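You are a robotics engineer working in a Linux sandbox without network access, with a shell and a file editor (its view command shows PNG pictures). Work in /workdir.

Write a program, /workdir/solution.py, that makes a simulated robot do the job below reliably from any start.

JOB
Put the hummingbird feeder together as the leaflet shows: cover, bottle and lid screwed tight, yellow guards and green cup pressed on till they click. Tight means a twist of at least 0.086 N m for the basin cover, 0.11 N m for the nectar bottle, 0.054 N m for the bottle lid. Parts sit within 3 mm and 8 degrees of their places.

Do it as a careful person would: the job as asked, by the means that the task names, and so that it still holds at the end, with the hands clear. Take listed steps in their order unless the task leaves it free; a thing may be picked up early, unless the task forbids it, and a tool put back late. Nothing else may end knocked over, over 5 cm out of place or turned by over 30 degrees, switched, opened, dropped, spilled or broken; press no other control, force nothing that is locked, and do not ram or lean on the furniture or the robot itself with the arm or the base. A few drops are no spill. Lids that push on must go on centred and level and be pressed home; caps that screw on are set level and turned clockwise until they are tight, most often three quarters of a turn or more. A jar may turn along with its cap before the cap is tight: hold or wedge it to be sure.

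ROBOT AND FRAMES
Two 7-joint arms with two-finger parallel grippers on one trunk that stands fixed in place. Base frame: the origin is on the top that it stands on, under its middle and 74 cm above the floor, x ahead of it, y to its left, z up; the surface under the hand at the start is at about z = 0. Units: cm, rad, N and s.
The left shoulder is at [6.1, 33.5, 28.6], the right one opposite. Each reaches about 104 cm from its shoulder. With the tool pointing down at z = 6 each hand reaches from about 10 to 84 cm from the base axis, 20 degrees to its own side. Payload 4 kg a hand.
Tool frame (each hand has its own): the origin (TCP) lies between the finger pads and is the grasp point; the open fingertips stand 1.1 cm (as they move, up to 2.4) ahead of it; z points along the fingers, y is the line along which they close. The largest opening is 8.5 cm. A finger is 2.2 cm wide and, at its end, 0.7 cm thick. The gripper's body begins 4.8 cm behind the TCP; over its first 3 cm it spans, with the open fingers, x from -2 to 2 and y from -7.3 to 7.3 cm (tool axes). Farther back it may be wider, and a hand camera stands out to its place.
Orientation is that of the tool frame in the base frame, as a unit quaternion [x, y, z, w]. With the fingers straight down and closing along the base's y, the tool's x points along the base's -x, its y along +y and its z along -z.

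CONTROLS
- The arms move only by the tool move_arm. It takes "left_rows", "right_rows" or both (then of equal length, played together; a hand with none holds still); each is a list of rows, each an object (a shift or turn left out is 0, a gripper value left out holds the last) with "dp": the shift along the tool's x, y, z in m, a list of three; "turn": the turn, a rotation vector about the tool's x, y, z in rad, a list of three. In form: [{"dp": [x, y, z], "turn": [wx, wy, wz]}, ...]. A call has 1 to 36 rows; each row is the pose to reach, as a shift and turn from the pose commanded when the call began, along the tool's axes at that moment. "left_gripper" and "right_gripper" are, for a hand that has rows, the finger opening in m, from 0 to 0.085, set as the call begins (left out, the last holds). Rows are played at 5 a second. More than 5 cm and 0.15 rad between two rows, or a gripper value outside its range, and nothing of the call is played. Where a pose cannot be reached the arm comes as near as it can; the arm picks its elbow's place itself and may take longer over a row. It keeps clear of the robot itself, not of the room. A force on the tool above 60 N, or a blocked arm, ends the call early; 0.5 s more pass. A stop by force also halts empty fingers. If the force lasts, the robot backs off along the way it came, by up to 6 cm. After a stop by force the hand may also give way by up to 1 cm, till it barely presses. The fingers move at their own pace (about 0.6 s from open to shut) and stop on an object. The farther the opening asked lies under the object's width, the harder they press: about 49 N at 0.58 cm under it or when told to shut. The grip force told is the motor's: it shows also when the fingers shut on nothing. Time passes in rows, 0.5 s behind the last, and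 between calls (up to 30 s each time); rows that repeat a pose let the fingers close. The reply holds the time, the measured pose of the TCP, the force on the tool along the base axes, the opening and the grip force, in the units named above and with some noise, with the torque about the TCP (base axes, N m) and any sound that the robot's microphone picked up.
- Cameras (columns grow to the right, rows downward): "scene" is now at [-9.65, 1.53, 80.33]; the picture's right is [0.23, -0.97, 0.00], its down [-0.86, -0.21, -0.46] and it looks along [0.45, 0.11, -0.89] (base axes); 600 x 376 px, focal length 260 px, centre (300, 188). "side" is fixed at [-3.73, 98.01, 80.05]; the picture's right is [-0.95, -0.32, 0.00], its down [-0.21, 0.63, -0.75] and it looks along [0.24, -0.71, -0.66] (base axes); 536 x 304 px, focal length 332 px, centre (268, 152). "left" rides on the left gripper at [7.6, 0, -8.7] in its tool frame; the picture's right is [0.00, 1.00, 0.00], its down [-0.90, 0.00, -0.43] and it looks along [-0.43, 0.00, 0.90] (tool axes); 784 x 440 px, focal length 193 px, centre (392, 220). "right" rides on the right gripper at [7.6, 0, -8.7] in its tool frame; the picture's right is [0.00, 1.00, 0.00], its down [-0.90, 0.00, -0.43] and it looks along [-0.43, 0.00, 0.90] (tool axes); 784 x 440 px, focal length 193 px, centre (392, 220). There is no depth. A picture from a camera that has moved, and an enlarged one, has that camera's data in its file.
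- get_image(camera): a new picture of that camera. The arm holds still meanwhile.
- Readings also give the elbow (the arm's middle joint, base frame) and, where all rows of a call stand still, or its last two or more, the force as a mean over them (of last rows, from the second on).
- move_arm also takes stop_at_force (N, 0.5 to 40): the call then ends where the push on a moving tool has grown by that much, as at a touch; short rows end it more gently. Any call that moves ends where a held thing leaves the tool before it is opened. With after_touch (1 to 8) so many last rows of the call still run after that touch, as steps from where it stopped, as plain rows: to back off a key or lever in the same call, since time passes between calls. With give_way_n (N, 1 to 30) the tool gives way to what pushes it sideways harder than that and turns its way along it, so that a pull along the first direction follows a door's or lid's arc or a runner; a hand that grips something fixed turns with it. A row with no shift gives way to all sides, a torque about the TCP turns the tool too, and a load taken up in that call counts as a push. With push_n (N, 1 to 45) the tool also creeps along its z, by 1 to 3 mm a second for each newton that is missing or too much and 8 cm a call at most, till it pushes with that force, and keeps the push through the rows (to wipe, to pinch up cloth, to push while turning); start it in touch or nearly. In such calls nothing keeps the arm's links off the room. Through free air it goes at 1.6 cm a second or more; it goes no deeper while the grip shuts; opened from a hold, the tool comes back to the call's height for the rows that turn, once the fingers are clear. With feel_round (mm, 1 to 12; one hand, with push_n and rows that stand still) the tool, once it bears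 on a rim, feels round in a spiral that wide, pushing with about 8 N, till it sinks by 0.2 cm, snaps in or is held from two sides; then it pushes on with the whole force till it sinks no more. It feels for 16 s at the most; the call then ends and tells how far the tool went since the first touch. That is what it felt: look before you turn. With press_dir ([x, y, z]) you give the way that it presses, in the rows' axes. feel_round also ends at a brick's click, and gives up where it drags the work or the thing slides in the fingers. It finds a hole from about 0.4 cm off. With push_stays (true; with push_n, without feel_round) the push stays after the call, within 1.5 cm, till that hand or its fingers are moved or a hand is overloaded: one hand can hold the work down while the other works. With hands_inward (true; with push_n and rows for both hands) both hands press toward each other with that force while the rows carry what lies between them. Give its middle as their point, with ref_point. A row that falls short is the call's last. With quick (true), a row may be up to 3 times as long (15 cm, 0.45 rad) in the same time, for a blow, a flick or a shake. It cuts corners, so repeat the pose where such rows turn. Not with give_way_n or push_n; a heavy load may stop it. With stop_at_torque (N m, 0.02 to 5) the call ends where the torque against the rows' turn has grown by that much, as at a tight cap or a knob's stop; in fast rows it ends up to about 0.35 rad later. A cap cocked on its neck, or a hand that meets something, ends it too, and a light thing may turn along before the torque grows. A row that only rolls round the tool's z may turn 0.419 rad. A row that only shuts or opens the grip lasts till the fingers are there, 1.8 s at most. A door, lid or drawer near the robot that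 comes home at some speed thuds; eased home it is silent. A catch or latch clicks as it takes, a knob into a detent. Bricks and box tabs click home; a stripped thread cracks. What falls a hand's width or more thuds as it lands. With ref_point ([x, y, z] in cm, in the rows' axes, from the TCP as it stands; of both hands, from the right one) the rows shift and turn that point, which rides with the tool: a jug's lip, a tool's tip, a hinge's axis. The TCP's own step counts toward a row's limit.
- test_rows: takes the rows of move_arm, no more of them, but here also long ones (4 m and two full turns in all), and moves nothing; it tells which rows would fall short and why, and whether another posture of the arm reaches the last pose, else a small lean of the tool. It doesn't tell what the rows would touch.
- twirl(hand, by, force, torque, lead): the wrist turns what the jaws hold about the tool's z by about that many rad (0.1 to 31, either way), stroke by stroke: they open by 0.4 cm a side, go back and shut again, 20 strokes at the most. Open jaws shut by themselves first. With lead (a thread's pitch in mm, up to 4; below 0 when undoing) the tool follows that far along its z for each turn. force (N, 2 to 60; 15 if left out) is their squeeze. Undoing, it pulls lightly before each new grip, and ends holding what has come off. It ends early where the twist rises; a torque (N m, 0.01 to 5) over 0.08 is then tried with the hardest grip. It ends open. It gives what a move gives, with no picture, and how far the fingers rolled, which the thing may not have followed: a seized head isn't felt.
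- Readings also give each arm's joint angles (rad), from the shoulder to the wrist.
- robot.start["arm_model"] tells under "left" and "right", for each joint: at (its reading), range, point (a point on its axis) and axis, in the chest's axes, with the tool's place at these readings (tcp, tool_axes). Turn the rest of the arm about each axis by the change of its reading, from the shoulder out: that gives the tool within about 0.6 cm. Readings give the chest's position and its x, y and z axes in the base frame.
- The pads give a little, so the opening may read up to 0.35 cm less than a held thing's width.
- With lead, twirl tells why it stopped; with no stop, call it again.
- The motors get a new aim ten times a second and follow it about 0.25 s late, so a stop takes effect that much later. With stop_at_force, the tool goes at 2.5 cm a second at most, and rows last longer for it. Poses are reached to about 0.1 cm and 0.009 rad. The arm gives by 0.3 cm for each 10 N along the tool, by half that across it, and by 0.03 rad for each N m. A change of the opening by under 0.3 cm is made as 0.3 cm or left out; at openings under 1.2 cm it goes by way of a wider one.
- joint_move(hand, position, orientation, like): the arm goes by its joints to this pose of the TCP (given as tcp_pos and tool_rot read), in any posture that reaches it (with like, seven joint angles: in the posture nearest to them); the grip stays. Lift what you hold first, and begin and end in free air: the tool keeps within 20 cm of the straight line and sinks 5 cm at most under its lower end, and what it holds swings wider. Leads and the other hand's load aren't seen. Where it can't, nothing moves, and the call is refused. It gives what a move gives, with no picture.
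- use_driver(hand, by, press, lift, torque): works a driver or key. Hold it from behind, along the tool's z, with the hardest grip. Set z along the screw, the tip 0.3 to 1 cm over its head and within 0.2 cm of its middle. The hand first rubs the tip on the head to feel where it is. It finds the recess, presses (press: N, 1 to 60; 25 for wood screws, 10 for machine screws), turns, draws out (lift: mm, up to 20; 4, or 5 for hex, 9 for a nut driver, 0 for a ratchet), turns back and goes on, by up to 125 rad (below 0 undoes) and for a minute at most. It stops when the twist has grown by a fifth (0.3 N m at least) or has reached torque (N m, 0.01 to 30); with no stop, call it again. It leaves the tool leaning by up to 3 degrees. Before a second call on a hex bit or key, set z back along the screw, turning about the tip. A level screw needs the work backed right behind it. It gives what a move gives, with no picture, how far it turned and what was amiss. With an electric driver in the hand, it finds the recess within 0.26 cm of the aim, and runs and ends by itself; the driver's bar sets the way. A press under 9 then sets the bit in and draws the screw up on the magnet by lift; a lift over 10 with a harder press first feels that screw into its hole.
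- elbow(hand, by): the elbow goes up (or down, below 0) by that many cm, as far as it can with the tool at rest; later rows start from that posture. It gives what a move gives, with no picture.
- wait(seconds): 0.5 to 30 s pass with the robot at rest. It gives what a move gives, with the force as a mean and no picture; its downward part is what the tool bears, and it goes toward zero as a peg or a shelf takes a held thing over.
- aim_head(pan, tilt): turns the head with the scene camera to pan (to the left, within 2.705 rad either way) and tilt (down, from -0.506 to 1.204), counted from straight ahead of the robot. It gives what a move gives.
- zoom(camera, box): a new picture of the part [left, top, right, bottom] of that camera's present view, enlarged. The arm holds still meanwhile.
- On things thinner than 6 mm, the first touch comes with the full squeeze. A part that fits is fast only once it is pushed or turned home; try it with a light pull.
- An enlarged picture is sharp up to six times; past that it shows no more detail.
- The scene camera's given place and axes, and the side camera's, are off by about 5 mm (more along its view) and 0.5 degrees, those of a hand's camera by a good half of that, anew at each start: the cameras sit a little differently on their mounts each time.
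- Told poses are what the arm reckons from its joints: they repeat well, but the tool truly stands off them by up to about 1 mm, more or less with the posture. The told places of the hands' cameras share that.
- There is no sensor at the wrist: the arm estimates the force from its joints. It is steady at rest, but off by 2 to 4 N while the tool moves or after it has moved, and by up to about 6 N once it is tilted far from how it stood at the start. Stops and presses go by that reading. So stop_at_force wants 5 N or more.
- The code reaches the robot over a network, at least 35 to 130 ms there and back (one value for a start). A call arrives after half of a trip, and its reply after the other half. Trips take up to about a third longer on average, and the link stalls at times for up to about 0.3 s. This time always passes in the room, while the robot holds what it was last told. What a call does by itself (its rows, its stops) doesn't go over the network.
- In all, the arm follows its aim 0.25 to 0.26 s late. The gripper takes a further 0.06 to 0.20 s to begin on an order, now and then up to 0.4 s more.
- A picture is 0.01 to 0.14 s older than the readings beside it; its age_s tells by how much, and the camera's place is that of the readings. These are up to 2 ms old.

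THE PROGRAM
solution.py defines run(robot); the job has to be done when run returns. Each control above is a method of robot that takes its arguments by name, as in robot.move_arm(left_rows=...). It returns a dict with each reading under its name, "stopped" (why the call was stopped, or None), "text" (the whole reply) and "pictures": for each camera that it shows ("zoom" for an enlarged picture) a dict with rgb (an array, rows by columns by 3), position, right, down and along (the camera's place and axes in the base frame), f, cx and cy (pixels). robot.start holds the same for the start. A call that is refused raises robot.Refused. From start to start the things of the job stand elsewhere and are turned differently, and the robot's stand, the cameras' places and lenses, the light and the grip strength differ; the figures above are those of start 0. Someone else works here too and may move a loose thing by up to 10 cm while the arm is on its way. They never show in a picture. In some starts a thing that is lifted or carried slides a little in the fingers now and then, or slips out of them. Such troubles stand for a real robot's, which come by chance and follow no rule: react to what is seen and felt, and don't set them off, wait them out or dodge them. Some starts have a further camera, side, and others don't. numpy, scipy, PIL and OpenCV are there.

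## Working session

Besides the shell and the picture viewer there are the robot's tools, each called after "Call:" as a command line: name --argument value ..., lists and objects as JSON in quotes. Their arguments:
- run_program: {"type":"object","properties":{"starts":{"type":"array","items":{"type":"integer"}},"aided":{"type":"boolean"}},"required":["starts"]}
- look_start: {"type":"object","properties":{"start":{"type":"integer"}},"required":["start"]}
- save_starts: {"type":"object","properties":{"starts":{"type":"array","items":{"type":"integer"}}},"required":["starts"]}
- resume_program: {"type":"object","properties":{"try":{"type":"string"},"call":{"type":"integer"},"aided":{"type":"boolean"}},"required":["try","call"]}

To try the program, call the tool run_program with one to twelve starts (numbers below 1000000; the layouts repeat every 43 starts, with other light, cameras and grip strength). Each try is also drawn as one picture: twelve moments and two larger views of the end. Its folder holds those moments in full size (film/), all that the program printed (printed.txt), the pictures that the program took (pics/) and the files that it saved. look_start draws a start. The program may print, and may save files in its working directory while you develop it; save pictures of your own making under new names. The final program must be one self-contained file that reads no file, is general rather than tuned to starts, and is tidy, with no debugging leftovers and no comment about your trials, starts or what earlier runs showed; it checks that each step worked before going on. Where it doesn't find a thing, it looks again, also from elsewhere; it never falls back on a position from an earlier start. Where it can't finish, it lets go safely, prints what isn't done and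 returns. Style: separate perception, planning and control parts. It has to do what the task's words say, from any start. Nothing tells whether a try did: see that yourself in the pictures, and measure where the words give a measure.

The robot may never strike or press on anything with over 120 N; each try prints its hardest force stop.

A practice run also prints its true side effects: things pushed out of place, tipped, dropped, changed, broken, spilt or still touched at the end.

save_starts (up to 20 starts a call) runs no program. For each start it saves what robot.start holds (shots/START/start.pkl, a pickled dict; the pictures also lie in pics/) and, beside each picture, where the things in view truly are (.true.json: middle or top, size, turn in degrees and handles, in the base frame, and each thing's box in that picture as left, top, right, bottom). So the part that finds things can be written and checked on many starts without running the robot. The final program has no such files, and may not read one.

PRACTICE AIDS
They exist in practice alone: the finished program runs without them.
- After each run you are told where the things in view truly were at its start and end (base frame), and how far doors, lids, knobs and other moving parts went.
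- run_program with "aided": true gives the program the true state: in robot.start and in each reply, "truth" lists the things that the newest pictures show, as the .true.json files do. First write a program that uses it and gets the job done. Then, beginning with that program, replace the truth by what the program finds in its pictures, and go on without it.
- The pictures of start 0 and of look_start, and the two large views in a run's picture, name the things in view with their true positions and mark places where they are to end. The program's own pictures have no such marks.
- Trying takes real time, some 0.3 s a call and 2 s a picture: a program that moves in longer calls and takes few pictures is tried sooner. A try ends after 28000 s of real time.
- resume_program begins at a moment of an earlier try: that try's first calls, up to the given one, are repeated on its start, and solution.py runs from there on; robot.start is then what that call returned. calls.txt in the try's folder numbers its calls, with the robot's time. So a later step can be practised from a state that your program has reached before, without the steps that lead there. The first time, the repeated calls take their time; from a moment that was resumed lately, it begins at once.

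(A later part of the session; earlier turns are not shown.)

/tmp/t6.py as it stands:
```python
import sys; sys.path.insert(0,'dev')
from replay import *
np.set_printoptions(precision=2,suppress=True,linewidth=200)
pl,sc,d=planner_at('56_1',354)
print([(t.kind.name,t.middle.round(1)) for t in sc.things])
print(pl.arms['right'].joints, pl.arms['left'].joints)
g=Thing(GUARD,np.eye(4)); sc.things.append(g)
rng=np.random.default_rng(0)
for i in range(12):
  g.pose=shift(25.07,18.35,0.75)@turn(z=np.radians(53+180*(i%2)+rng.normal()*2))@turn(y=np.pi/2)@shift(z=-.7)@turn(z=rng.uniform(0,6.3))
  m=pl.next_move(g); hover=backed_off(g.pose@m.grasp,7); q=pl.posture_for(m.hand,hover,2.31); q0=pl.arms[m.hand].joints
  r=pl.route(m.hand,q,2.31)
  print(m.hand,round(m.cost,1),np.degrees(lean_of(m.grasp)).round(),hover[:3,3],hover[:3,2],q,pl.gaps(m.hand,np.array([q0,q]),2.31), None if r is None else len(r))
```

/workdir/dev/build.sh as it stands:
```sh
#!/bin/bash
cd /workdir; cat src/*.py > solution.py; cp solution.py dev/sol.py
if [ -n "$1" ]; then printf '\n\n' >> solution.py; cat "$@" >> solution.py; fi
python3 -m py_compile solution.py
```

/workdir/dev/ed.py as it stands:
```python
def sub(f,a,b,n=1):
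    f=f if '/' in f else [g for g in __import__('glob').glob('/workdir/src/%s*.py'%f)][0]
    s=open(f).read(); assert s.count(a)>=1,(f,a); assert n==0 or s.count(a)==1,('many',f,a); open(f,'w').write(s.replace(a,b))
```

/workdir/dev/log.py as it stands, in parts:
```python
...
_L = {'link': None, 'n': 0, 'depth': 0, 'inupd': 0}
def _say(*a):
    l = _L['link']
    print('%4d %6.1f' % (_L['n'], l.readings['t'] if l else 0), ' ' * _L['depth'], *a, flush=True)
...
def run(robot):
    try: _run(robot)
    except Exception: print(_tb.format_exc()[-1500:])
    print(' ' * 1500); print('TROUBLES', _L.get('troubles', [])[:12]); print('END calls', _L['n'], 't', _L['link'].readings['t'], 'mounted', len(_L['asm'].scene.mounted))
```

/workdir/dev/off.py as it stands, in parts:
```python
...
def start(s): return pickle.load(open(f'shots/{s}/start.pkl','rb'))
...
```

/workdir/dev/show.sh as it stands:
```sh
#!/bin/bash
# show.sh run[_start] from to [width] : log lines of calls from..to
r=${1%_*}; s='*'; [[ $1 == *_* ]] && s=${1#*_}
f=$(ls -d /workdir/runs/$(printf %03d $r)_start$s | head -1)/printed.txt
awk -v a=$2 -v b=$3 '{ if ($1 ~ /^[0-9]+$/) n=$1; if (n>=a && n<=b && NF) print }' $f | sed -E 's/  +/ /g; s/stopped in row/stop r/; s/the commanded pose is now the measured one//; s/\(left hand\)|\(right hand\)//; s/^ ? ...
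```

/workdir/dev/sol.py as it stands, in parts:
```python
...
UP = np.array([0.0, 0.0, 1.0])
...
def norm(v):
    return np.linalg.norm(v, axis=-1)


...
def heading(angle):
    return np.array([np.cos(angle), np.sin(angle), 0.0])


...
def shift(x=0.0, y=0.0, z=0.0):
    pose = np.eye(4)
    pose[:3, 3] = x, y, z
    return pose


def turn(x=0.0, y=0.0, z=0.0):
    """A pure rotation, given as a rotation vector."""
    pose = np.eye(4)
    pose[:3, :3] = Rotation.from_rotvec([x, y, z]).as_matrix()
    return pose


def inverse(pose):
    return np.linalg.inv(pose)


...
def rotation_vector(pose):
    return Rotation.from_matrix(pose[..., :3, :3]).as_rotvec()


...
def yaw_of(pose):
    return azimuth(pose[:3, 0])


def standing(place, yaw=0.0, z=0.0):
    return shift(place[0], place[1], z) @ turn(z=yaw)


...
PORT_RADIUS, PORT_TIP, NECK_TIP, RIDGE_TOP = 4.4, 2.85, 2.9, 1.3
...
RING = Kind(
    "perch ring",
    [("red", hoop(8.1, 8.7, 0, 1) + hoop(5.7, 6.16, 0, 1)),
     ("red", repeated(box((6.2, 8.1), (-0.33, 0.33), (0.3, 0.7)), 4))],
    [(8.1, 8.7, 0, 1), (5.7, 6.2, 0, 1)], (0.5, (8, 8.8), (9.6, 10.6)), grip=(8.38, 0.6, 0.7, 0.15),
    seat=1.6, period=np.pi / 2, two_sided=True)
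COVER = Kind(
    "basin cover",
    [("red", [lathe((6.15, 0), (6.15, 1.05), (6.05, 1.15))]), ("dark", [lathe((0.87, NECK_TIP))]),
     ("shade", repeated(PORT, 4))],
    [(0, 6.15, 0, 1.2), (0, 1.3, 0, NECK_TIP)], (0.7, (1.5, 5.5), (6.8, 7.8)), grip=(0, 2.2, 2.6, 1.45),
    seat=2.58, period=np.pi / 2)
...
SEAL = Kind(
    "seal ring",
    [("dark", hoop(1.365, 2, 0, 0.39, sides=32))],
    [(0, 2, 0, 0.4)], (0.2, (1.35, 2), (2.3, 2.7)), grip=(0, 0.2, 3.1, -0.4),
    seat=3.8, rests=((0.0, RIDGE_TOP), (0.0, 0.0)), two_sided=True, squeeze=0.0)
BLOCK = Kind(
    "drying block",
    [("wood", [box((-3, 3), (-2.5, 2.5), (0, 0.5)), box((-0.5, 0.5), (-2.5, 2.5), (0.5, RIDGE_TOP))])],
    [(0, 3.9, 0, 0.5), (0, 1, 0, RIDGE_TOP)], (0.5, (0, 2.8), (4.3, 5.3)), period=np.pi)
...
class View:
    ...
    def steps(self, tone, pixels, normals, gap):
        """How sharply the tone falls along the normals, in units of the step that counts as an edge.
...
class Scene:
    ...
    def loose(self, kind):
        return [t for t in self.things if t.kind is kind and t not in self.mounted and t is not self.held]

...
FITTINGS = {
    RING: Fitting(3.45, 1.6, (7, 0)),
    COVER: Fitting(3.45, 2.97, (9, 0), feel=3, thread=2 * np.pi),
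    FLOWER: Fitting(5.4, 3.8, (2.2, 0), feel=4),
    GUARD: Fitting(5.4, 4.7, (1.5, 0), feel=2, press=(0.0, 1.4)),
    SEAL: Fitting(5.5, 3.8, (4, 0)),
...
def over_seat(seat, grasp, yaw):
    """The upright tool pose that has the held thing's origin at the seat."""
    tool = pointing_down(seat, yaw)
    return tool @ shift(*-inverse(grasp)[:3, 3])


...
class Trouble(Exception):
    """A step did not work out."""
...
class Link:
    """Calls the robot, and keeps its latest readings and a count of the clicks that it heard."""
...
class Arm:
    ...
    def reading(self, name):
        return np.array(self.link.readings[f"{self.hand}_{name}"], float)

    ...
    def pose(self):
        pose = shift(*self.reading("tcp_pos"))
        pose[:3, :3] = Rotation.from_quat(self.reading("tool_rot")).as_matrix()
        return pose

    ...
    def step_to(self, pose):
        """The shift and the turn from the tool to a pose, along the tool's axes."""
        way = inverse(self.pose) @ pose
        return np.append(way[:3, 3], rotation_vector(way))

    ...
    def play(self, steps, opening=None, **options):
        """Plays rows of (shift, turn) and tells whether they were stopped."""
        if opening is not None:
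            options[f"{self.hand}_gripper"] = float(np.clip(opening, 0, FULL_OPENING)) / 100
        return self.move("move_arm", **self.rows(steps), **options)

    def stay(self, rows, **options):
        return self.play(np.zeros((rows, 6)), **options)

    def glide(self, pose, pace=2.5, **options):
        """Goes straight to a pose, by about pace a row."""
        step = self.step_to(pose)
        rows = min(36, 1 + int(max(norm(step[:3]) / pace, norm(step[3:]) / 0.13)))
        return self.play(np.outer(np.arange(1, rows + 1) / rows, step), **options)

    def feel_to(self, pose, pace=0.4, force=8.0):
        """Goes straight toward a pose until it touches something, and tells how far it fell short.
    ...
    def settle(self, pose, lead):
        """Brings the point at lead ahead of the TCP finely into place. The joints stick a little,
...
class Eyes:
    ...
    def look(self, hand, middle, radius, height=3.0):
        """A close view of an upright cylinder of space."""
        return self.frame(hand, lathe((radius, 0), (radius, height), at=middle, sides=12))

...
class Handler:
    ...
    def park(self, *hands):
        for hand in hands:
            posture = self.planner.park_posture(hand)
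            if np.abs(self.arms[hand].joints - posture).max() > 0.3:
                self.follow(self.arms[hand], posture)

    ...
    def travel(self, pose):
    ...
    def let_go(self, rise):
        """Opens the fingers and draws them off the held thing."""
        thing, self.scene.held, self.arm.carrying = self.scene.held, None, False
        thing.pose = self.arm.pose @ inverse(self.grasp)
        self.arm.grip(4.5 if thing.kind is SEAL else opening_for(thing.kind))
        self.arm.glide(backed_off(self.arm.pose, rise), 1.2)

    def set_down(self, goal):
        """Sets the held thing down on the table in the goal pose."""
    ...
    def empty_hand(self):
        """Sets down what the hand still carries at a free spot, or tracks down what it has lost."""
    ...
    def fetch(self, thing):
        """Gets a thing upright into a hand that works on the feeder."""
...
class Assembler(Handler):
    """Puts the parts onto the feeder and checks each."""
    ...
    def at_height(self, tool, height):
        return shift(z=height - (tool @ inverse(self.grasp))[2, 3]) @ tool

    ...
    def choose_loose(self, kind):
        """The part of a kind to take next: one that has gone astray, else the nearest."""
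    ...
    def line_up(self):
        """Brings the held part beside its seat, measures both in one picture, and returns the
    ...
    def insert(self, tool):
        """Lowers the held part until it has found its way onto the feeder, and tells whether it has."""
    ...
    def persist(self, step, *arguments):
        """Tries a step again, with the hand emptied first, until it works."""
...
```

```bash
cd /workdir && for r in 56_34 56_5 56_22 54_3; do echo == $r; f=runs/0${r%_*}_start${r#*_}/printed.txt; n=$(grep -A400 "mount seal" $f | grep "> insert" | head -1 | awk '{print $1}'); [ -n "$n" ] && dev/show.sh $r $((n)) $((n+17)) 170 | grep -v "^ *$" | head -28; done
```

```text
== 56_34
412 < track_feeder True cover [40.96 51.39] z2.58 y80 t0.0 s1.80 TRUE [40.9,51.4] y79.0 t0 z[2.6,5.5] best 0.82 
412 < fit_held ring [37.67 49.1 ] z6.96 y66 t0.2 s1.00 TRUE [37.7,49.1] y-56.0 t0 z[7.0,7.4] in tool [-0.05 0.01 1.97] was [-0.05 0. 1.97] rot [-0. -0.02 -0. ] 
412 < fit_held ring [37.66 49.1 ] z6.94 y66 t0.3 s1.00 TRUE [37.7,49.1] y-56.0 t0 z[7.0,7.4] in tool [-0.06 0.01 1.99] was [-0.05 0. 1.97] rot [-0. -0.05 -0. ] 
412 < line_up P([41. 51.42 1.97] y35) 
412 > insert P([41. 51.42 1.97] y35)
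413 . l 2r [40.97,51.45,8.98] F [-1.6,0.9,-1.0] Tz -0.11 w 3.15 g 1.5 
414 . l 2r [40.94,51.44,7.87] F [0.6,1.6,-1.3] Tz -0.2 w 3.15 g 1.6 
415 . l 5r [41.04,51.45,7.88] F [-1.0,0.8,-2.2] Tz 0.0 w 3.12 g 1.6 
416 . l 5r [41.05,51.41,7.78] F [-1.5,1.6,-2.8] Tz 0.13 w 3.12 g 1.9 
417 . l 5r [40.96,51.38,7.84] F [-0.4,1.7,-2.0] Tz 0.0 w 3.12 g 1.6 
418 . l 5r [40.99,51.38,7.85] F [-1.2,1.7,-0.9] Tz -0.11 w 3.12 g 1.8 
419 . l 3r [41.05,51.42,7.4] F [-0.6,3.1,1.9] Tz 0.05 w 3.12 g 2.0 
420 . l 4r {gripper: 0.0345} [41.06,51.4,7.0] F [-1.2,1.4,-0.3] Tz 0.0 w 4.0 g 31.2 
421 . l 4r {saf: 5} [41.06,51.39,6.98] F [-1.1,1.7,-1.4] Tz -0.06 w 4.0 g 28.3 stop r 3 : the force on the tool changed by as much as was asked; the commanded pose now li
422 . l 4r {saf: 5} [41.03,51.42,6.88] F [-0.3,1.5,-1.5] Tz -0.04 w 4.0 g 27.9 stop r 3 : the force on the tool changed by as much as was asked; the commanded pose now li
423 . l 3r {push_n: 8,feel_round: 2} [40.98,51.44,6.61] F [1.6,-1.7,7.4] Tz -0.14 w 4.0 g 27.8 the left tool went since the first touch: [-0.08,0.03,-0.22]
424 . l 3r {push_n: 3} [40.93,51.48,6.61] F [1.8,-1.3,2.8] Tz 0.01 w 4.0 g 28.5 
425 . l 2r {gripper: 0.045} [40.93,51.47,6.61] F [-0.2,0.9,-1.1] Tz 0.01 w 4.47 g 0.2 
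426 . l 4r [40.69,51.56,10.92] F [-0.8,2.3,-2.6] Tz -0.05 w 4.47 g 0.1 
426 > inspect ring [40.89 51.44] z3.80 y66 t0.0 s0.80 TRUE [40.9,51.5] y-56.0 t19 z[4.2,6.0]
427 < track_feeder True cover [40.98 51.53] z2.58 y77 t0.0 s1.80 TRUE [40.9,51.5] y77.0 t0 z[2.6,5.5] best 0.87 
427 < fit_seated ring [40.69 51.31] z3.80 y66 t0.0 s0.50 TRUE [40.9,51.5] y-56.0 t19 z[4.2,6.0] 
427 > track_down ring [40.69 51.31] z3.80 y66 t0.0 s0.80 TRUE [40.9,51.5] y-56.0 t19 z[4.2,6.0]
428 . l J [27.37,53.19,22.03] F [-1.2,2.5,-1.3] Tz -0.04 w 4.47 g 0.1 
== 56_5
330 < track_feeder True cover [34.38 20.87] z2.58 y-16 t0.0 s0.45 TRUE [34.3,20.8] y-16.0 t0 z[2.6,5.5] best 0.80 
330 < fit_held ring [30.82 18.87] z6.99 y35 t0.2 s0.96 TRUE [30.8,18.8] y-60.0 t0 z[7.0,7.4] in tool [ 0. -0.03 1.89] was [ 0.01 -0. 1.9 ] rot [ 0. -0.17 0. ] 
330 < fit_held ring [30.88 18.9 ] z7.11 y35 t0.1 s0.97 TRUE [30.8,18.8] y-60.0 t0 z[7.0,7.4] in tool [ 0.07 -0.03 1.77] was [ 0.01 -0. 1.9 ] rot [-0.01 -0.1 0. ] 
330 < line_up P([34.4 20.84 1.89] y29) 
330 > insert P([34.4 20.84 1.89] y29)
331 . r 2r [34.36,20.85,8.94] F [-0.2,0.7,-1.2] Tz 0.02 w 3.12 g 1.4 stops so far: 1
332 . r 2r [34.42,20.82,7.68] F [0.2,1.1,-0.2] Tz 0.08 w 3.12 g 1.5 stops so far: 1
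333 . r 2r [34.44,20.79,7.29] F [-1.0,2.0,0.6] Tz 0.02 w 3.15 g 0.4 stops so far: 1
334 . r 4r {gripper: 0.0345} [34.45,20.79,6.97] F [-0.9,0.7,1.1] Tz 0.03 w 3.48 g 0.3 stops so far: 1
335 . r 5r {saf: 5} [34.44,20.85,6.21] F [0.4,0.6,0.7] Tz 0.05 w 3.87 g 15.5 stops so far: 1
336 . r 2r {gripper: 0.045} [34.43,20.83,6.18] F [0.7,0.5,0.0] Tz 0.04 w 4.53 g 0.0 stops so far: 1
337 . r 4r [34.44,20.84,10.73] F [-0.2,1.3,-2.0] Tz 0.11 w 4.53 g 0.1 stops so far: 1
337 > inspect ring [34.43 20.88] z3.80 y35 t0.0 s1.00 TRUE [34.3,20.8] y-61.0 t0 z[3.8,4.2]
338 < track_feeder True cover [34.43 20.95] z2.58 y-16 t0.0 s0.45 TRUE [34.3,20.8] y-16.0 t0 z[2.6,5.5] best 0.57 
338 < fit_seated ring [34.27 20.91] z3.80 y35 t0.0 s0.84 TRUE [34.3,20.8] y-61.0 t0 z[3.8,4.2] 
338 < inspect None ring [34.43 20.95] z3.80 y35 t0.0 s1.00 TRUE [34.3,20.8] y-61.0 t0 z[3.8,4.2] 
338 > empty_hand
338 > mount nectar bottle
338 > fetch bottle [ 46.88 -12.85] z2.60 y32 t90.0 s1.48 TRUE [47.1,-13.6] y22.0 t90 z[0.0,5.2]
338 < next_move Move(right c3.3 lean60 goal [ 48. -12. 0.]) 
339 . r 3r {gripper: 0.0652} [34.43,20.8,10.64] F [-0.2,1.3,-1.7] Tz 0.13 w 6.51 g 0.1 stops so far: 1
340 . r J [34.49,20.86,13.76] F [0.2,1.2,-1.3] Tz 0.06 w 6.51 g 0.1 stops so far: 1
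341 . r J [51.43,-10.07,9.76] F [-0.1,3.2,-0.1] Tz 0.28 w 6.51 g 0.0 stops so far: 1
341 > confirm bottle [ 46.88 -12.85] z2.60 y32 t90.0 s1.48 TRUE [47.1,-13.6] y22.0 t90 z[0.0,5.2]
342 < update 
 bottle [ 47.13 -13.46] z2.60 y31 t90.0 s1.48 TRUE [47.1,-13.6] y22.0 t90 z[0.0,5.2] missing [] 
342 < next_move Move(right c3.0 lean60 goal [ 46. -14. 0.]) 
342 > close_on bottle [ 47.13 -13.46] z2.60 y31 t90.0 s1.48 TRUE [47.1,-13.6] y22.0 t90 z[0.0,5.2] P([-0.15 0. 9.79] y0)
== 56_22
363 < track_feeder True cover [27.87 10.02] z2.58 y179 t0.0 s1.80 TRUE [27.9,10.0] y-1.0 t0 z[2.6,5.5] best 0.76 
363 < fit_held ring [30.66 7.04] z6.91 y12 t0.4 s0.95 TRUE [30.6,7.1] y-136.0 t0 z[6.9,7.4] in tool [-0.11 0.01 1.93] was [-0.05 0. 1.94] rot [-0. -0.05 -0. ] 
363 < fit_held ring [30.58 7.12] z7.14 y12 t0.5 s1.00 TRUE [30.6,7.1] y-136.0 t0 z[6.9,7.4] in tool [0.01 0.01 1.7 ] was [-0.05 0. 1.94] rot [ 0. -0.1 -0. ] 
363 < line_up P([27.79 10.1 1.93] y134) 
363 > insert P([27.79 10.1 1.93] y134)
364 . r 2r [27.82,10.08,9.05] F [0.6,-0.5,-0.3] Tz -0.13 w 3.12 g 1.7 
365 . r 2r [27.79,10.07,7.77] F [-0.2,-0.9,0.0] Tz -0.08 w 3.12 g 1.8 
366 . r 2r [27.83,10.12,7.33] F [-0.1,-0.6,1.4] Tz -0.14 w 3.15 g 1.0 
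367 . r 4r {gripper: 0.0345} [27.83,10.09,7.0] F [-0.2,-1.1,0.9] Tz -0.02 w 4.0 g 28.3 
368 . r 5r {saf: 5} [27.8,10.09,6.23] F [-0.2,-1.5,0.6] Tz -0.03 w 4.0 g 28.8 
369 . r 2r {gripper: 0.045} [27.8,10.09,6.23] F [-0.1,-1.5,0.7] Tz -0.03 w 4.47 g 0.0 
370 . r 4r [27.76,10.07,10.7] F [0.0,-0.7,-0.1] Tz 0.04 w 4.47 g 0.2 
370 > inspect ring [27.89 10.03] z3.80 y12 t0.0 s0.85 TRUE [27.8,10.0] y-135.0 t0 z[3.8,4.2]
371 < track_feeder True cover [27.8 10.04] z2.58 y179 t0.0 s1.80 TRUE [27.9,10.0] y-1.0 t0 z[2.6,5.5] best 0.60 
371 < fit_seated ring [27.85 9.93] z3.80 y12 t0.0 s0.78 TRUE [27.8,10.0] y-135.0 t0 z[3.8,4.2] 
371 < inspect None ring [27.8 10.04] z3.80 y12 t0.0 s0.85 TRUE [27.8,10.0] y-135.0 t0 z[3.8,4.2] 
371 > empty_hand
371 > mount nectar bottle
371 > fetch bottle [ 26.37 -22.21] z2.60 y-71 t90.0 s1.26 TRUE [26.3,-22.1] y-81.0 t90 z[0.0,5.2]
371 < next_move Move(left c3.1 lean75 goal [ 26. -20. 0.]) (1.1s cpu)
372 . r J [32.77,-7.94,76.11] F [0.4,-1.1,1.5] Tz 0.25 w 4.47 g 0.0 
373 . l 4r {gripper: 0.0652} [42.64,32.83,76.09] F [1.8,0.1,0.3] Tz -0.01 w 6.53 g 0.0 
374 . l J [27.77,-26.43,9.73] F [1.2,0.1,0.1] Tz 0.29 w 6.53 g 0.1 
374 > confirm bottle [ 26.37 -22.21] z2.60 y-71 t90.0 s1.26 TRUE [26.3,-22.1] y-81.0 t90 z[0.0,5.2]
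375 < update 
 bottle [ 26.12 -22.04] z2.60 y-71 t90.0 s1.26 TRUE [26.3,-22.1] y-81.0 t90 z[0.0,5.2] missing [] 
375 < next_move Move(left c2.6 lean75 goal [ 26. -20. 0.]) (1.1s cpu)
375 > close_on bottle [ 26.12 -22.04] z2.60 y-71 t90.0 s1.26 TRUE [26.3,-22.1] y-81.0 t90 z[0.0,5.2] P([-0.17 0. 9.75] y-0)
== 54_3
286 < track_feeder True cover [52.08 1.37] z2.58 y-11 t0.0 s1.80 TRUE [52.0,1.3] y-101.0 t0 z[2.6,5.5] best 0.92 
286 < fit_held ring [54.36 -1.93] z6.94 y27 t0.2 s0.99 TRUE [54.3,-1.9] y-146.0 t0 z[6.9,7.3] in tool [-0.02 0.04 1.97] was [-0.01 -0. 1.97] rot [-0. -0.03 0. ] 
286 < fit_held ring [54.36 -1.93] z6.93 y27 t0.2 s0.99 TRUE [54.3,-1.9] y-146.0 t0 z[6.9,7.3] in tool [-0.02 0.04 1.98] was [-0.01 -0. 1.97] rot [-0. -0.06 0. ] 
286 < line_up P([52.04 1.36 1.97] y125) 
286 > insert P([52.04 1.36 1.97] y125)
287 . l 2r [51.91,1.33,9.04] F [0.1,-2.2,-0.1] Tz 0.07 w 3.14 g 0.8 
288 . l 2r [52.08,1.34,7.78] F [-0.9,-0.7,0.1] Tz -0.03 w 3.14 g 0.8 
289 . l 2r [52.15,1.39,7.35] F [-2.0,-1.3,1.2] Tz -0.06 w 3.14 g 1.3 
290 . l 4r {gripper: 0.0345} [52.12,1.38,7.05] F [-0.1,-0.9,2.1] Tz 0.01 w 3.97 g 17.1 
291 . l 5r {saf: 5} [52.11,1.37,7.03] F [0.2,-1.1,2.3] Tz 0.02 w 4.0 g 18.7 stop r 3 : the force on the tool changed by as much as was asked; the commanded pose now lies 
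292 . l 5r {saf: 5} [52.11,1.37,7.03] F [0.0,-1.2,2.3] Tz 0.02 w 4.0 g 19.2 stop r 4 : the force on the tool changed by as much as was asked; the commanded pose now lies 
293 . l 3r {push_n: 8,feel_round: 2} [52.08,1.34,6.05] F [-2.0,0.1,3.8] Tz -0.12 w 4.0 g 19.2 the left tool went since the first touch: [-0.05,-0.03,-0.98] | stop r 3 : i
294 . l 3r {push_n: 3} [52.08,1.29,6.15] F [-0.9,-0.1,0.3] Tz -0.08 w 4.0 g 18.7 
295 . l 2r {gripper: 0.045} [52.08,1.29,6.15] F [-1.1,-0.1,0.3] Tz -0.08 w 4.48 g 0.0 
296 . l 4r [52.08,1.31,10.7] F [0.2,0.9,-0.2] Tz -0.04 w 4.48 g 0.0 
296 > inspect ring [52.12 1.31] z3.80 y28 t0.0 s0.92 TRUE [52.0,1.3] y-146.0 t0 z[3.8,4.2]
297 < track_feeder True cover [52.05 1.41] z2.58 y-11 t0.0 s1.80 TRUE [52.0,1.3] y-101.0 t0 z[2.6,5.5] best 0.74 
297 < inspect None ring [52.05 1.41] z3.80 y28 t0.0 s0.92 TRUE [52.0,1.3] y-146.0 t0 z[3.8,4.2] 
297 > mount nectar bottle
297 > fetch bottle [12.19 3.33] z2.60 y74 t90.0 s1.24 TRUE [11.7,3.4] y50.0 t90 z[0.0,5.2]
297 < next_move Move(right c3.7 lean45 goal [16. 4. 0.]) 
298 . l J [42.71,32.86,76.09] F [-0.7,-0.5,1.4] Tz -0.19 w 4.48 g 0.1 
299 . r 3r {gripper: 0.0652} [32.73,-7.88,76.1] F [0.6,-0.7,-0.6] Tz -0.11 w 6.53 g 0.1 
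300 . r J [13.95,9.55,9.7] F [1.4,0.3,0.6] Tz 0.22 w 6.53 g 0.1 
300 > confirm bottle [12.19 3.33] z2.60 y74 t90.0 s1.24 TRUE [11.7,3.4] y50.0 t90 z[0.0,5.2]
301 < update [] missing [] 
302 < update 
 bottle [11.74 3.37] z2.60 y74 t90.0 s1.24 TRUE [11.7,3.4] y50.0 t90 z[0.0,5.2] missing [] 
```

```bash
cd /workdir && cp -r src dev/bak/src_057pre && python3 - <<'EOF'
import sys; sys.path.insert(0,'dev')
from ed import sub
sub('45','''        options += [vias[:1] + [np.append(start[0], park[1:]), np.append(goal[0], park[1:])] + vias[1:]
                    for vias in options if len(vias) == 2]
''','''        folded = [np.append(start[0], park[1:]), np.append(goal[0], park[1:])]
        options += [vias[:1] + middle + vias[1:] for middle in (folded, [park]) for vias in options if len(vias) != 1]
''')
sub('55','''        if route is None:
            raise Trouble''','''        if route is None:
            arm.bumps.append(posture)
            raise Trouble''')
EOF
cat > dev/e_seal.py <<'EOF'

def _seal_truth():
    return [t for t in _L['link'].readings['truth'] if t['name'] == 'seal ring'][0]

def _hook(A, alpha=0.3, depth=0.28, back=0.35, over=0.3):
    arm = A.arm
    edge = (inverse(A.grasp)[:3, 3]) + (-1.365, 0, 0)
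    down = A.underside - FITTINGS[SEAL].rim + depth
    keys = [(0, 0, 0, 0), (4, alpha, -back, 0), (4, alpha, -back, down), (1, alpha, -back, down), (5, alpha, over, down), (1, alpha, over, down),
            (6, 0, over * 0.6, down), (1, 0, over * 0.6, down), (3, 0, 0, down + 0.25)]
    t = np.cumsum([k[0] for k in keys]); steps = []
    for i in range(1, t[-1] + 1):
        a, dx, dz = (np.interp(i, t, [k[j] for k in keys]) for j in (1, 2, 3))
        way = shift(dx, 0, dz) @ shift(*edge) @ turn(y=a) @ shift(*-edge)
        steps.append(np.append(way[:3, 3], rotation_vector(way)))
    arm.carrying = False
    arm.play(np.array(steps))
    arm.feel_to(A.at_height(arm.pose, SEAL.seat + 0.45), 0.2, 5)

def _run(robot):
    A = Assembler(Link(robot))
    A.persist(A.begin); A.persist(A.place_basin)
    for kind in (RING, COVER): A.persist(A.mount, kind)
    seal = A.choose_loose(SEAL); home = None; res = []
    for trial in range(16):
        try:
            A.empty_hand()
            A.fetch(seal)
            if home is None: home = standing(A.scene.loose(BLOCK)[0].place, yaw_of(seal.pose), RIDGE_TOP)
            tool = A.line_up(); arm = A.arm
            off = 0.17 * heading(trial * 2.4)
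            tool = tool @ shift(*off)
            arm.glide(A.at_height(tool, 7.0)); arm.settle(A.at_height(tool, 5.85), inverse(A.grasp)[2, 3])
            _hook(A)
            t = _seal_truth() if A.eyes.look(arm.hand, A.scene.site + 3 * UP, 4) else None
            res.append('%d off%s under%.2f w%.2f tilt%s z%s' % (trial, off[:2], A.underside, arm.opening, t['tilt'], t['foot_top_z'])); _say('RESULT', res[-1])
            arm.glide(A.at_height(arm.pose, 7.0), 0.3); arm.stay(4, opening=3.1); arm.carrying = True
            goal = standing(home[:3, 3], yaw_of(home), RIDGE_TOP)
            A.set_down(goal)
        except Trouble as e:
            res.append('%d trouble %s' % (trial, e))
    _L['troubles'] = []; print(' ' * 1500); print('\n'.join(res))
_L['quiet'] = 1
EOF
sed -i "s/    print(' ' \* 1500); print('TROUBLES'/    print(' ' * (0 if _L.get('quiet') else 1500)); print('TROUBLES'/" dev/log.py; dev/build.sh dev/log.py dev/e_seal.py; python3 /tmp/t6.py | tail -7 | cut -c1-150
```

```text
right 5.1 35.0 [21.74 14.12  9.58] [ 0.51  0.64 -0.57] [ 1.56  0.77  0.    2.44 -0.63 -1.02 -0.05] [6.73 3.87] 2
left 5.3 35.0 [28.65 22.37  9.58] [-0.54 -0.61 -0.57] [-0.21  0.82  0.    2.01 -0.54  1.22  2.95] [24.56  5.12] 2
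right 5.2 35.0 [21.65 14.2   9.58] [ 0.52  0.63 -0.57] [ 1.58  0.77  0.    2.43 -0.68 -1.   -0.04] [6.73 3.23] 2
left 5.3 35.0 [28.39 22.59  9.58] [-0.51 -0.64 -0.57] [-0.25  0.81  0.    2.05 -0.57  1.19  2.96] [24.56  6.56] 2
right 4.9 35.0 [21.89 14.01  9.58] [ 0.48  0.66 -0.57] [ 1.53  0.78  0.    2.46 -0.56 -1.04 -0.06] [6.73 4.53] 2
left 5.3 35.0 [28.33 22.63  9.58] [-0.5  -0.65 -0.57] [-0.26  0.81  0.    2.06 -0.58  1.18  2.96] [24.56  6.91] 2
right 5.1 35.0 [21.73 14.13  9.58] [ 0.51  0.64 -0.57] [ 1.57  0.77  0.    2.44 -0.64 -1.02 -0.05] [6.73 3.83] 2
```

Call:
run_program --starts '[5]' --aided true

```text
start 5: the program ran to its end; ended at 658 s after 404 calls; force stops 0; side effects: none; picture: runs/057_start5/film.png
truly, at the start (base frame, cm): feeder basin middle [34.4, 21.0, 1.7], turned 149.0 degrees; perch ring middle [36.4, 45.2, 0.5], turned 117.0 degrees; port flower middle [28.0, -0.4, 0.4], turned -55.0 degrees; port flower middle [19.2, -23.6, 0.4], turned 61.0 degrees; port flower middle [30.9, 6.3, 0.4], turned -83.0 degrees; port flower middle [18.6, -0.4, 0.4], turned -172.0 degrees; seal ring middle [39.6, 2.4, 1.5], turned -95.0 degrees; basin cover middle [32.9, 67.2, 1.5], turned 29.0 degrees; bee guard middle [13.7, 30.2, 0.7], turned 51.0 degrees; bee guard middle [13.3, -2.6, 0.7], turned 31.0 degrees; bee guard middle [24.1, 7.0, 0.7], turned 103.0 degrees; bee guard middle [37.7, -28.5, 0.7], turned 166.0 degrees; nectar bottle middle [47.1, -13.6, 2.6], turned 22.0 degrees; bottle lid middle [17.2, 17.9, 1.2], turned -62.0 degrees; ant moat middle [7.0, -8.8, 2.4], turned -146.0 degrees; drying block middle [39.6, 2.4, 0.7], turned -95.0 degrees
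truly, at the end (base frame, cm): feeder basin middle [34.1, 22.2, 1.7], turned 101.0 degrees; perch ring middle [34.0, 22.2, 2.1], turned 72.0 degrees; port flower middle [28.0, -0.4, 0.4], turned -55.0 degrees; port flower middle [19.2, -23.6, 0.4], turned 61.0 degrees; port flower middle [30.9, 6.3, 0.4], turned -83.0 degrees; port flower middle [18.6, -0.4, 0.4], turned -172.0 degrees; seal ring middle [34.3, 22.2, 5.1], turned -175.0 degrees; basin cover middle [34.1, 22.2, 4.0], turned -32.0 degrees; bee guard middle [13.7, 30.2, 0.7], turned 51.0 degrees; bee guard middle [13.3, -2.6, 0.7], turned 31.0 degrees; bee guard middle [24.1, 7.0, 0.7], turned 103.0 degrees; bee guard middle [37.7, -28.5, 0.7], turned 166.0 degrees; nectar bottle middle [47.1, -13.6, 2.6], turned 22.0 degrees; bottle lid middle [17.2, 17.9, 1.2], turned -62.0 degrees; ant moat middle [7.0, -8.8, 2.4], turned -146.0 degrees; drying block middle [38.8, 2.3, 0.7], turned -93.0 degrees
e  (2.2s cpu)
 404  658.2   !! TROUBLE fetch the seal ring can't be brought to the feeder
                                                                                                                                                                                                                                                                                                                                                                                                                                                                                                                                                                                                                                                                                                                                                                                                                                                                                                                                                                                                                                                                                                                                                                                                                                                                                                                                                                                 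                                                                                                                                                                           
0 off[0.17 0.  ] under4.31 w3.84 tilt7 z[4.8, 5.9]
1 trouble the seal ring slipped out of the fingers
2 trouble the seal ring slipped out of the fingers
3 trouble the seal ring slipped out of the fingers
4 off[-0.17 -0.03] under4.15 w3.96 tilt1 z[4.0, 4.5]
4 trouble what the right hand held slipped out of it
5 off[ 0.14 -0.09] under4.78 w3.84 tilt19 z[4.2, 6.1]
5 trouble the seal ring slipped out of the fingers
6 trouble the seal ring is not where it was
7 trouble the fingers missed the seal ring
8 trouble the fingers missed the seal ring
9 trouble the fingers missed the seal ring
10 trouble the fingers missed the seal ring
11 trouble the fingers missed the seal ring
12 trouble the fingers missed the seal ring
13 trouble the fingers missed the seal ring
14 trouble the fingers missed the seal ring
15 trouble the seal ring can't be brought to the feeder

TROUBLES []
END calls 404 t 658.2 mounted 3
```

```bash
cd /workdir && n=$(grep "> fetch ring.*z1.30" runs/057_start5/printed.txt | head -1 | awk '{print $1}'); dev/show.sh 57_5 $n $((n+135)) 150 | grep -v "^ *$" | grep -E " \. |RESULT|TROUBLE|fit_held|examine" | sed -E 's/Tz [-0-9.]+ //; s/stops so far.*//; s/in tool.*rot/rot/' | cut -c1-135 | head -150
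```

```text
86 . l 2r {gripper: 0.049} [34.5,21.04,10.7] F [-0.2,0.9,-0.6] w 4.92 g 0.0 
87 . l J [40.7,3.42,9.26] F [-1.9,1.4,1.0] w 4.92 g 0.1 
89 . l 1r [39.6,2.42,9.22] F [0.0,1.8,1.3] w 4.92 g 0.1 
90 . l 9r {saf: 12} [39.58,2.4,4.9] F [-0.5,-0.2,1.7] w 4.92 g 0.0 
91 . l 5r {saf: 10} [39.6,2.41,3.22] F [-1.6,-0.6,1.3] w 4.92 g 0.0 
92 . l 6r {gripper: 0.031} [39.65,2.43,3.26] F [-1.6,0.4,0.2] w 3.15 g 1.5 
93 . l 5r [39.58,2.41,9.18] F [-2.0,0.2,-0.3] w 3.21 g 1.0 
94 . l J [39.57,2.45,12.18] F [-0.8,-0.5,-1.2] w 3.21 g 1.2 
95 . l J [30.51,20.24,8.98] F [0.2,0.8,0.5] w 3.15 g 1.2 
96 < fit_held ring [30.49 20.26] z7.03 y19 t0.1 s0.94 TRUE [30.5,20.3] y-77.0 t0 z[7.0,7.4] rot [-0. -0.
96 < fit_held ring [30.6 20.29] z7.22 y19 t0.1 s0.96 TRUE [30.5,20.3] y-77.0 t0 z[7.0,7.4] rot [-0.01 -
97 . l 2r [34.63,21.11,8.96] F [-3.6,1.6,0.0] w 3.15 g 1.2 
98 . l 2r [34.53,21.17,7.79] F [-1.2,1.7,1.4] w 3.15 g 1.0 
99 . l 5r [34.65,21.2,7.8] F [-0.5,0.8,1.4] w 3.15 g 1.3 
100 . l 5r [34.59,21.23,7.78] F [-0.6,0.4,-0.2] w 3.15 g 1.5 
101 . l 5r [34.58,21.12,7.77] F [-1.0,0.1,2.2] w 3.15 g 1.6 
102 . l 5r [34.59,21.16,7.85] F [-2.2,1.9,1.3] w 3.15 g 1.2 
103 . l 25r [34.61,21.16,6.94] F [-0.8,3.7,2.5] w 3.21 g 1.2 
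104 . l 4r {saf: 5} [34.62,21.17,6.42] F [-0.5,1.9,0.7] w 3.81 g 32.1 stop r 4 : the force on the tool changed by as much as was asked;
105 . l 2r {saf: 5} [34.64,21.14,6.26] F [-0.2,1.9,2.6] w 3.84 g 35.7 
106 RESULT 0 off[0.17 0. ] under4.31 w3.84 tilt7 z[4.8,5.9]
107 . l 9r [34.55,21.17,7.07] F [-0.7,1.2,-0.1] w 3.12 g 0.8 stop r 4 : the held thing left the tool; 
108 . l 4r {gripper: 0.031} [34.56,21.17,7.11] F [0.2,0.9,0.4] w 3.09 g 1.5 
109 . l J [34.54,21.21,10.14] F [0.3,1.3,-0.9] w 3.09 g 1.5 
110 . l J [39.67,2.35,8.17] F [-2.0,3.0,1.0] w 3.09 g 1.1 
111 < fit_held ring [39.22 2.42] z6.25 y0 t0.7 s0.73 TRUE [39.4,2.4] y-110.0 t2 z[6.4,7.0] rot [-0. -0
111 < fit_held ring [39.54 2.41] z6.72 y0 t0.3 s0.94 TRUE [39.4,2.4] y-110.0 t2 z[6.4,7.0] rot [-0.01 
112 . l 1r [40.02,2.37,7.17] F [-1.6,1.8,1.3] w 3.09 g 1.2 
113 . l 11r {saf: 8.0} [40.12,2.37,2.96] F [-2.0,2.2,2.9] w 3.09 g 1.1 
114 . l 2r {gripper: 0.045} [40.13,2.38,2.96] F [-1.7,2.2,1.7] w 4.56 g 0.0 
115 . l 6r [40.1,2.37,9.99] F [-2.1,2.1,1.7] w 4.56 g 0.1 
117 . l 2r {gripper: 0.049} [40.11,2.37,9.95] F [-2.1,2.0,1.5] w 4.95 g 0.0 
118 . l 1r [39.77,2.47,9.28] F [-2.5,1.0,4.4] w 4.95 g 0.0 
120 . l 1r [39.95,2.41,9.23] F [-2.1,2.0,4.2] w 4.95 g 0.1 
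121 . l 9r {saf: 12} [39.87,2.48,4.81] F [0.0,0.9,1.4] w 4.95 g 0.2 
122 . l 4r {saf: 10} [39.92,2.42,3.29] F [-1.5,0.7,3.5] w 4.95 g 0.1 
123 . l 6r {gripper: 0.031} [39.92,2.42,3.3] F [-1.8,1.0,2.7] w 3.24 g 1.1 
124 . l 5r [39.78,2.48,9.3] F [-1.6,1.1,-0.6] w 3.21 g 1.1 
125 . l J [39.8,2.51,12.25] F [-3.4,0.9,0.2] w 3.15 g 0.0 
126 . l J [30.6,20.27,9.04] F [0.3,0.7,2.3] w 3.15 g 0.0 
126 !! TROUBLE line_up the seal ring slipped out of the fingers
127 . l 2r {gripper: 0.045} [30.6,20.26,9.03] F [0.4,0.9,2.2] w 4.56 g 0.1 
128 . l 3r [30.55,20.25,11.99] F [0.2,1.1,-0.5] w 4.56 g 0.1 
129 . l J [42.73,32.92,76.05] F [-1.9,-2.5,2.1] w 4.56 g 0.1 
130 . r J [17.28,22.14,21.97] F [-0.4,1.5,-0.4] w 8.52 g 0.1 
132 . r J [38.83,9.74,22.03] F [-0.5,1.6,-0.6] w 8.52 g 0.1 
134 . r J [30.56,2.57,11.08] F [0.3,1.5,0.0] w 8.52 g 0.0 
136 . r J [43.79,-5.03,11.06] F [0.0,1.1,-1.2] w 8.52 g 0.1 
137 < examine ring [39.74 3.35] z1.33 y-1 t20.7 s0.73 TRUE [39.7,3.2] y-120.0 t21 z[0.3,2.5] 
138 . r 4r {gripper: 0.049} [43.75,-4.99,11.07] F [0.6,1.5,-0.7] w 4.92 g 0.1 
139 . r J [40.0,5.25,10.08] F [-0.3,-0.1,-1.4] w 4.92 g 0.0 
141 . r 1r [40.01,5.21,10.26] F [-0.4,0.6,-0.6] w 4.92 g 0.0 
142 . r 12r {saf: 12} [39.95,4.18,4.68] F [-0.4,2.3,0.4] w 4.92 g 0.0 
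143 . r 4r {saf: 10} [39.83,4.0,3.19] F [-1.2,0.9,1.0] w 4.92 g 0.0 
144 . r 6r {gripper: 0.031} [39.89,4.07,3.37] F [-0.2,1.8,3.1] w 3.21 g 2.4 
145 . r 6r [39.92,5.16,10.06] F [-0.3,2.5,-1.6] w 3.12 g 0.1 
145 !! TROUBLE close_on the seal ring slipped out of the fingers
146 . r 2r {gripper: 0.045} [39.92,5.15,10.04] F [-0.3,2.5,-1.6] w 4.53 g 0.1 
147 . r 3r [40.05,5.75,13.04] F [-0.2,1.6,-1.4] w 4.53 g 0.0 
148 . r J [26.52,6.35,22.08] F [0.6,2.2,-0.3] w 4.53 g 0.0 
150 . r J [48.07,-6.11,22.0] F [-2.0,1.2,-0.5] w 4.53 g 0.1 
152 . r J [30.59,3.09,11.04] F [0.9,1.1,-0.5] w 4.53 g 0.0 
154 . r J [43.85,-4.52,11.09] F [-0.8,0.6,-1.3] w 4.53 g 0.1 
155 < examine ring [39.68 3.65] z1.17 y61 t19.4 s0.61 TRUE [39.7,3.5] y-116.0 t18 z[0.3,2.3] 
156 . r 2r {gripper: 0.049} [43.79,-4.47,11.1] F [-0.6,1.0,-1.3] w 4.92 g 0.1 
157 . r J [39.98,5.39,10.0] F [-0.9,0.2,-0.2] w 4.92 g 0.0 
159 . r 1r [40.01,5.43,10.03] F [0.1,-0.3,-0.1] w 4.92 g 0.1 
160 . r 12r {saf: 12} [39.86,4.45,4.56] F [-0.4,2.2,1.4] w 4.92 g 0.0 
161 . r 4r {saf: 10} [39.72,4.18,3.05] F [0.3,1.7,0.7] w 4.92 g 0.0 
162 . r 6r {gripper: 0.031} [39.75,4.21,3.21] F [-0.7,1.6,3.2] w 3.15 g 1.8 
163 . r 6r [39.94,5.4,9.83] F [-0.6,1.8,0.4] w 3.12 g 0.0 
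163 !! TROUBLE close_on the seal ring slipped out of the fingers
164 . r 2r {gripper: 0.045} [39.94,5.39,9.83] F [-0.4,1.1,0.1] w 4.53 g 0.1 
165 . r 3r [40.03,5.89,12.87] F [-0.1,1.5,-1.5] w 4.53 g 0.2 
166 . r J [26.64,6.72,22.02] F [0.1,1.5,-0.5] w 4.53 g 0.2 
168 . r J [48.1,-5.75,21.92] F [-1.4,1.0,-1.6] w 4.53 g 0.0 
170 . r J [30.68,3.72,10.61] F [0.9,0.5,0.0] w 4.53 g 0.0 
172 . r J [43.83,-3.86,10.6] F [-0.1,1.5,-1.3] w 4.53 g 0.0 
173 < examine ring [39.75 4.25] z0.92 y67 t18.1 s0.65 TRUE [39.7,4.1] y-122.0 t18 z[0.1,2.1] 
174 . r 2r {gripper: 0.049} [43.81,-3.83,10.64] F [0.0,1.7,-1.1] w 4.92 g 0.0 
175 . r J [40.0,5.92,9.77] F [0.3,0.7,-0.4] w 4.92 g 0.1 
177 . r 1r [40.0,5.9,9.78] F [0.1,0.8,-0.5] w 4.92 g 0.0 
178 . r 11r {saf: 12} [39.82,5.04,4.38] F [0.4,0.6,0.9] w 4.92 g 0.1 
179 . r 5r {saf: 10} [39.84,4.72,2.84] F [-0.3,1.1,1.8] w 4.92 g 0.5 
180 . r 6r {gripper: 0.031} [39.84,4.89,3.0] F [-1.2,1.3,4.7] w 3.21 g 2.7 
181 . r 6r [40.0,5.77,9.58] F [0.1,1.5,-0.6] w 3.15 g 1.2 
182 . r J [35.31,17.34,9.17] F [0.0,0.6,-1.6] w 3.15 g 1.9 
183 < fit_held ring [35.28 17.39] z6.98 y89 t0.5 s1.00 TRUE [35.3,17.3] y-100.0 t1 z[6.8,7.3] rot [ 0.
183 < fit_held ring [35.28 17.41] z7.02 y89 t0.5 s1.00 TRUE [35.3,17.3] y-100.0 t1 z[6.8,7.3] rot [ 0.
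184 . r 2r [34.49,20.86,9.18] F [0.2,0.2,-0.9] w 3.15 g 1.7 
185 . r 2r [34.49,20.91,8.04] F [-0.4,1.1,-0.1] w 3.15 g 2.1 
186 . r 5r [34.41,20.91,8.03] F [0.2,0.8,-0.9] w 3.15 g 1.6 
187 . r 5r [34.48,20.88,8.04] F [-0.1,1.6,-1.5] w 3.15 g 1.6 
188 . r 25r [34.48,20.9,7.33] F [-1.9,3.6,-0.5] w 3.96 g 48.3 
189 . r 5r {saf: 5} [34.53,20.84,6.34] F [-0.3,1.7,0.6] w 3.96 g 48.2 
190 RESULT 4 off[-0.17 -0.03] under4.15 w3.96 tilt1 z[4.0,4.5]
191 . r 10r [34.47,20.82,9.2] F [1.4,1.0,-1.9] w 2.97 g 2.2 
192 . r 4r {gripper: 0.031} [34.47,20.81,9.15] F [1.4,1.0,-2.1] w 2.97 g 1.7 
193 . r J [34.45,20.86,12.15] F [0.2,1.7,-2.7] w 2.97 g 2.4 
194 . r J [39.51,2.39,8.49] F [0.6,2.1,-0.9] w 2.97 g 2.1 
195 < fit_held ring [39.51 2.43] z6.30 y0 t0.3 s0.93 TRUE [39.5,2.4] y171.0 t5 z[6.0,6.9] rot [ 0.02
195 < fit_held ring [39.53 2.44] z6.34 y0 t0.3 s0.92 TRUE [39.5,2.4] y171.0 t5 z[6.0,6.9] rot [ 0.02
196 . r 1r [39.66,2.36,7.26] F [0.0,1.0,0.0] w 2.97 g 1.8 
197 . r 10r {saf: 8.0} [39.68,2.43,3.39] F [0.3,0.5,2.9] w 2.97 g 2.2 stop r 10 : the held thing left the tool; 
197 !! TROUBLE set_down what the right hand held slipped out of it
198 . r 3r {gripper: 0.045} [39.68,2.44,3.38] F [0.3,0.6,1.1] w 4.56 g 0.2 
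199 . r 3r [39.62,2.41,6.39] F [-1.1,1.8,-1.6] w 4.56 g 0.1 
200 . r J [29.13,10.74,22.04] F [0.8,0.8,-0.5] w 4.53 g 0.1 
202 . r J [41.53,-10.83,22.0] F [0.0,1.3,-0.1] w 4.53 g 0.2 
204 . r J [30.74,2.12,11.48] F [1.1,0.7,0.5] w 4.56 g 0.0 
206 . r J [43.95,-5.55,11.43] F [-0.6,1.4,-1.3] w 4.53 g 0.2 
207 < examine ring [39.7 2.56] z1.30 y120 t0.0 s0.58 TRUE [39.7,2.4] y171.0 t0 z[1.3,1.7] 
208 . r 2r {gripper: 0.049} [43.92,-5.53,11.46] F [-0.6,1.4,-1.2] w 4.92 g 0.0 
209 . r J [39.67,2.61,9.26] F [-1.7,1.1,-0.6] w 4.92 g 0.0 
211 . r 1r [39.75,2.51,9.24] F [0.2,1.4,0.5] w 4.92 g 0.1 
212 . r 9r {saf: 12} [39.66,2.5,4.84] F [0.5,1.2,-0.5] w 4.95 g 0.1 
213 . r 4r {saf: 10} [39.66,2.52,3.3] F [-0.1,1.0,0.0] w 4.92 g 0.0 
214 . r 6r {gripper: 0.031} [39.66,2.51,3.3] F [-0.1,1.0,0.1] w 3.21 g 1.1 
215 . r 5r [39.67,2.54,9.21] F [-0.6,0.8,-1.1] w 3.21 g 1.5 
216 . r J [39.74,2.48,12.22] F [1.0,0.1,-2.2] w 3.15 g 0.9 
217 . r J [30.53,20.2,8.98] F [0.2,1.3,-0.7] w 3.21 g 0.7 
218 < fit_held ring [30.51 20.23] z7.00 y136 t0.1 s0.98 TRUE [30.5,20.2] y-172.0 t0 z[7.0,7.4] rot [ 0.01
218 < fit_held ring [30.55 20.24] z7.06 y136 t0.3 s0.99 TRUE [30.5,20.2] y-172.0 t0 z[7.0,7.4] rot [ 0.01
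219 . r 2r [34.65,21.01,8.96] F [-0.6,1.6,0.6] w 3.21 g 1.2 
220 . r 2r [34.69,20.97,7.89] F [0.4,0.8,0.4] w 3.21 g 1.4 
```

```bash
cd /workdir && cat > dev/e_seal.py <<'EOF'

def _tr(name='seal ring'):
    return [t for t in _L['link'].readings['truth'] if t['name'] == name][0]
def _st(A):
    t, c = _tr(), _tr('basin cover'); arm = A.arm
    d = arm.pose[:3, :3].T @ np.append(np.subtract(t['centre'][:2], c['centre'][:2]), 0)
    return 'u%.2f w%.2f g%.1f t%d z%.2f d%s Fz%.1f' % (A.underside, arm.opening, arm.reading('grasp_force'), t['tilt'], np.mean(t['foot_top_z']) - 0.2, d[:2].round(1), arm.reading('ft_force')[2])

def _put_back(A, seal):
    arm = A.arm
    arm.carrying = False
    arm.glide(A.at_height(arm.pose, 7.0), 0.3); arm.stay(3, opening=3.1)
    t = _tr(); pose = standing(t['centre'], yaw_of(seal.pose), np.mean(t['foot_top_z']) - 0.2)
    if pose[2, 3] < 6: raise Trouble('stayed on the neck')
    A.grasp = inverse(pose) @ arm.pose
    b = A.scene.loose(BLOCK)[0]
    tool = min((over_seat(b.place + RIDGE_TOP * UP, A.grasp, yaw_of(b.pose) + k * np.pi) for k in (0, 1)), key=lambda p: norm(arm.step_to(p)[3:]))
    A.travel(shift(z=4) @ tool); arm.glide(shift(z=1) @ tool); arm.glide(shift(z=-0.05) @ tool, 0.3)
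    A.let_go(6); seal.pose = standing(b.place, 0, RIDGE_TOP)

def _run(robot):
    A = Assembler(Link(robot))
    A.persist(A.begin); A.persist(A.place_basin)
    for kind in (RING, COVER): A.persist(A.mount, kind)
    seal = A.choose_loose(SEAL); res = []
    for trial, off in enumerate([(0, 0), (0, 0), (0.2, 0), (0, 0.2), (0.45, 0)]):
        try:
            A.empty_hand(); A.fetch(seal)
            tool = A.line_up() @ shift(*off); arm = A.arm
            arm.glide(A.at_height(tool, 7.0)); arm.settle(A.at_height(tool, 5.85), inverse(A.grasp)[2, 3])
            A.eyes.look(arm.hand, A.scene.site + 3 * UP, 4); arm.carrying = False
            res.append('-- %s %s' % (off, _st(A)))
            for i in range(8):
                arm.play(np.array([[0, 0, 0.16, 0, 0, 0]] * 2)); res.append(_st(A))
                if i in (2, 4): A.eyes.look(arm.hand, A.scene.site + 3 * UP, 3.5)
                if arm.opening > 3.7: break
            _put_back(A, seal)
        except Trouble as e:
            res.append('%d trouble %s' % (trial, e))
    _L['troubles'] = []; print('RESULTS\n' + '\n'.join(res)); print(' ' * 1500)
EOF
sed -i "s/(0 if _L.get('quiet') else 1500)/1500/" dev/log.py; dev/build.sh dev/log.py dev/e_seal.py
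```

```text
(no output)
```

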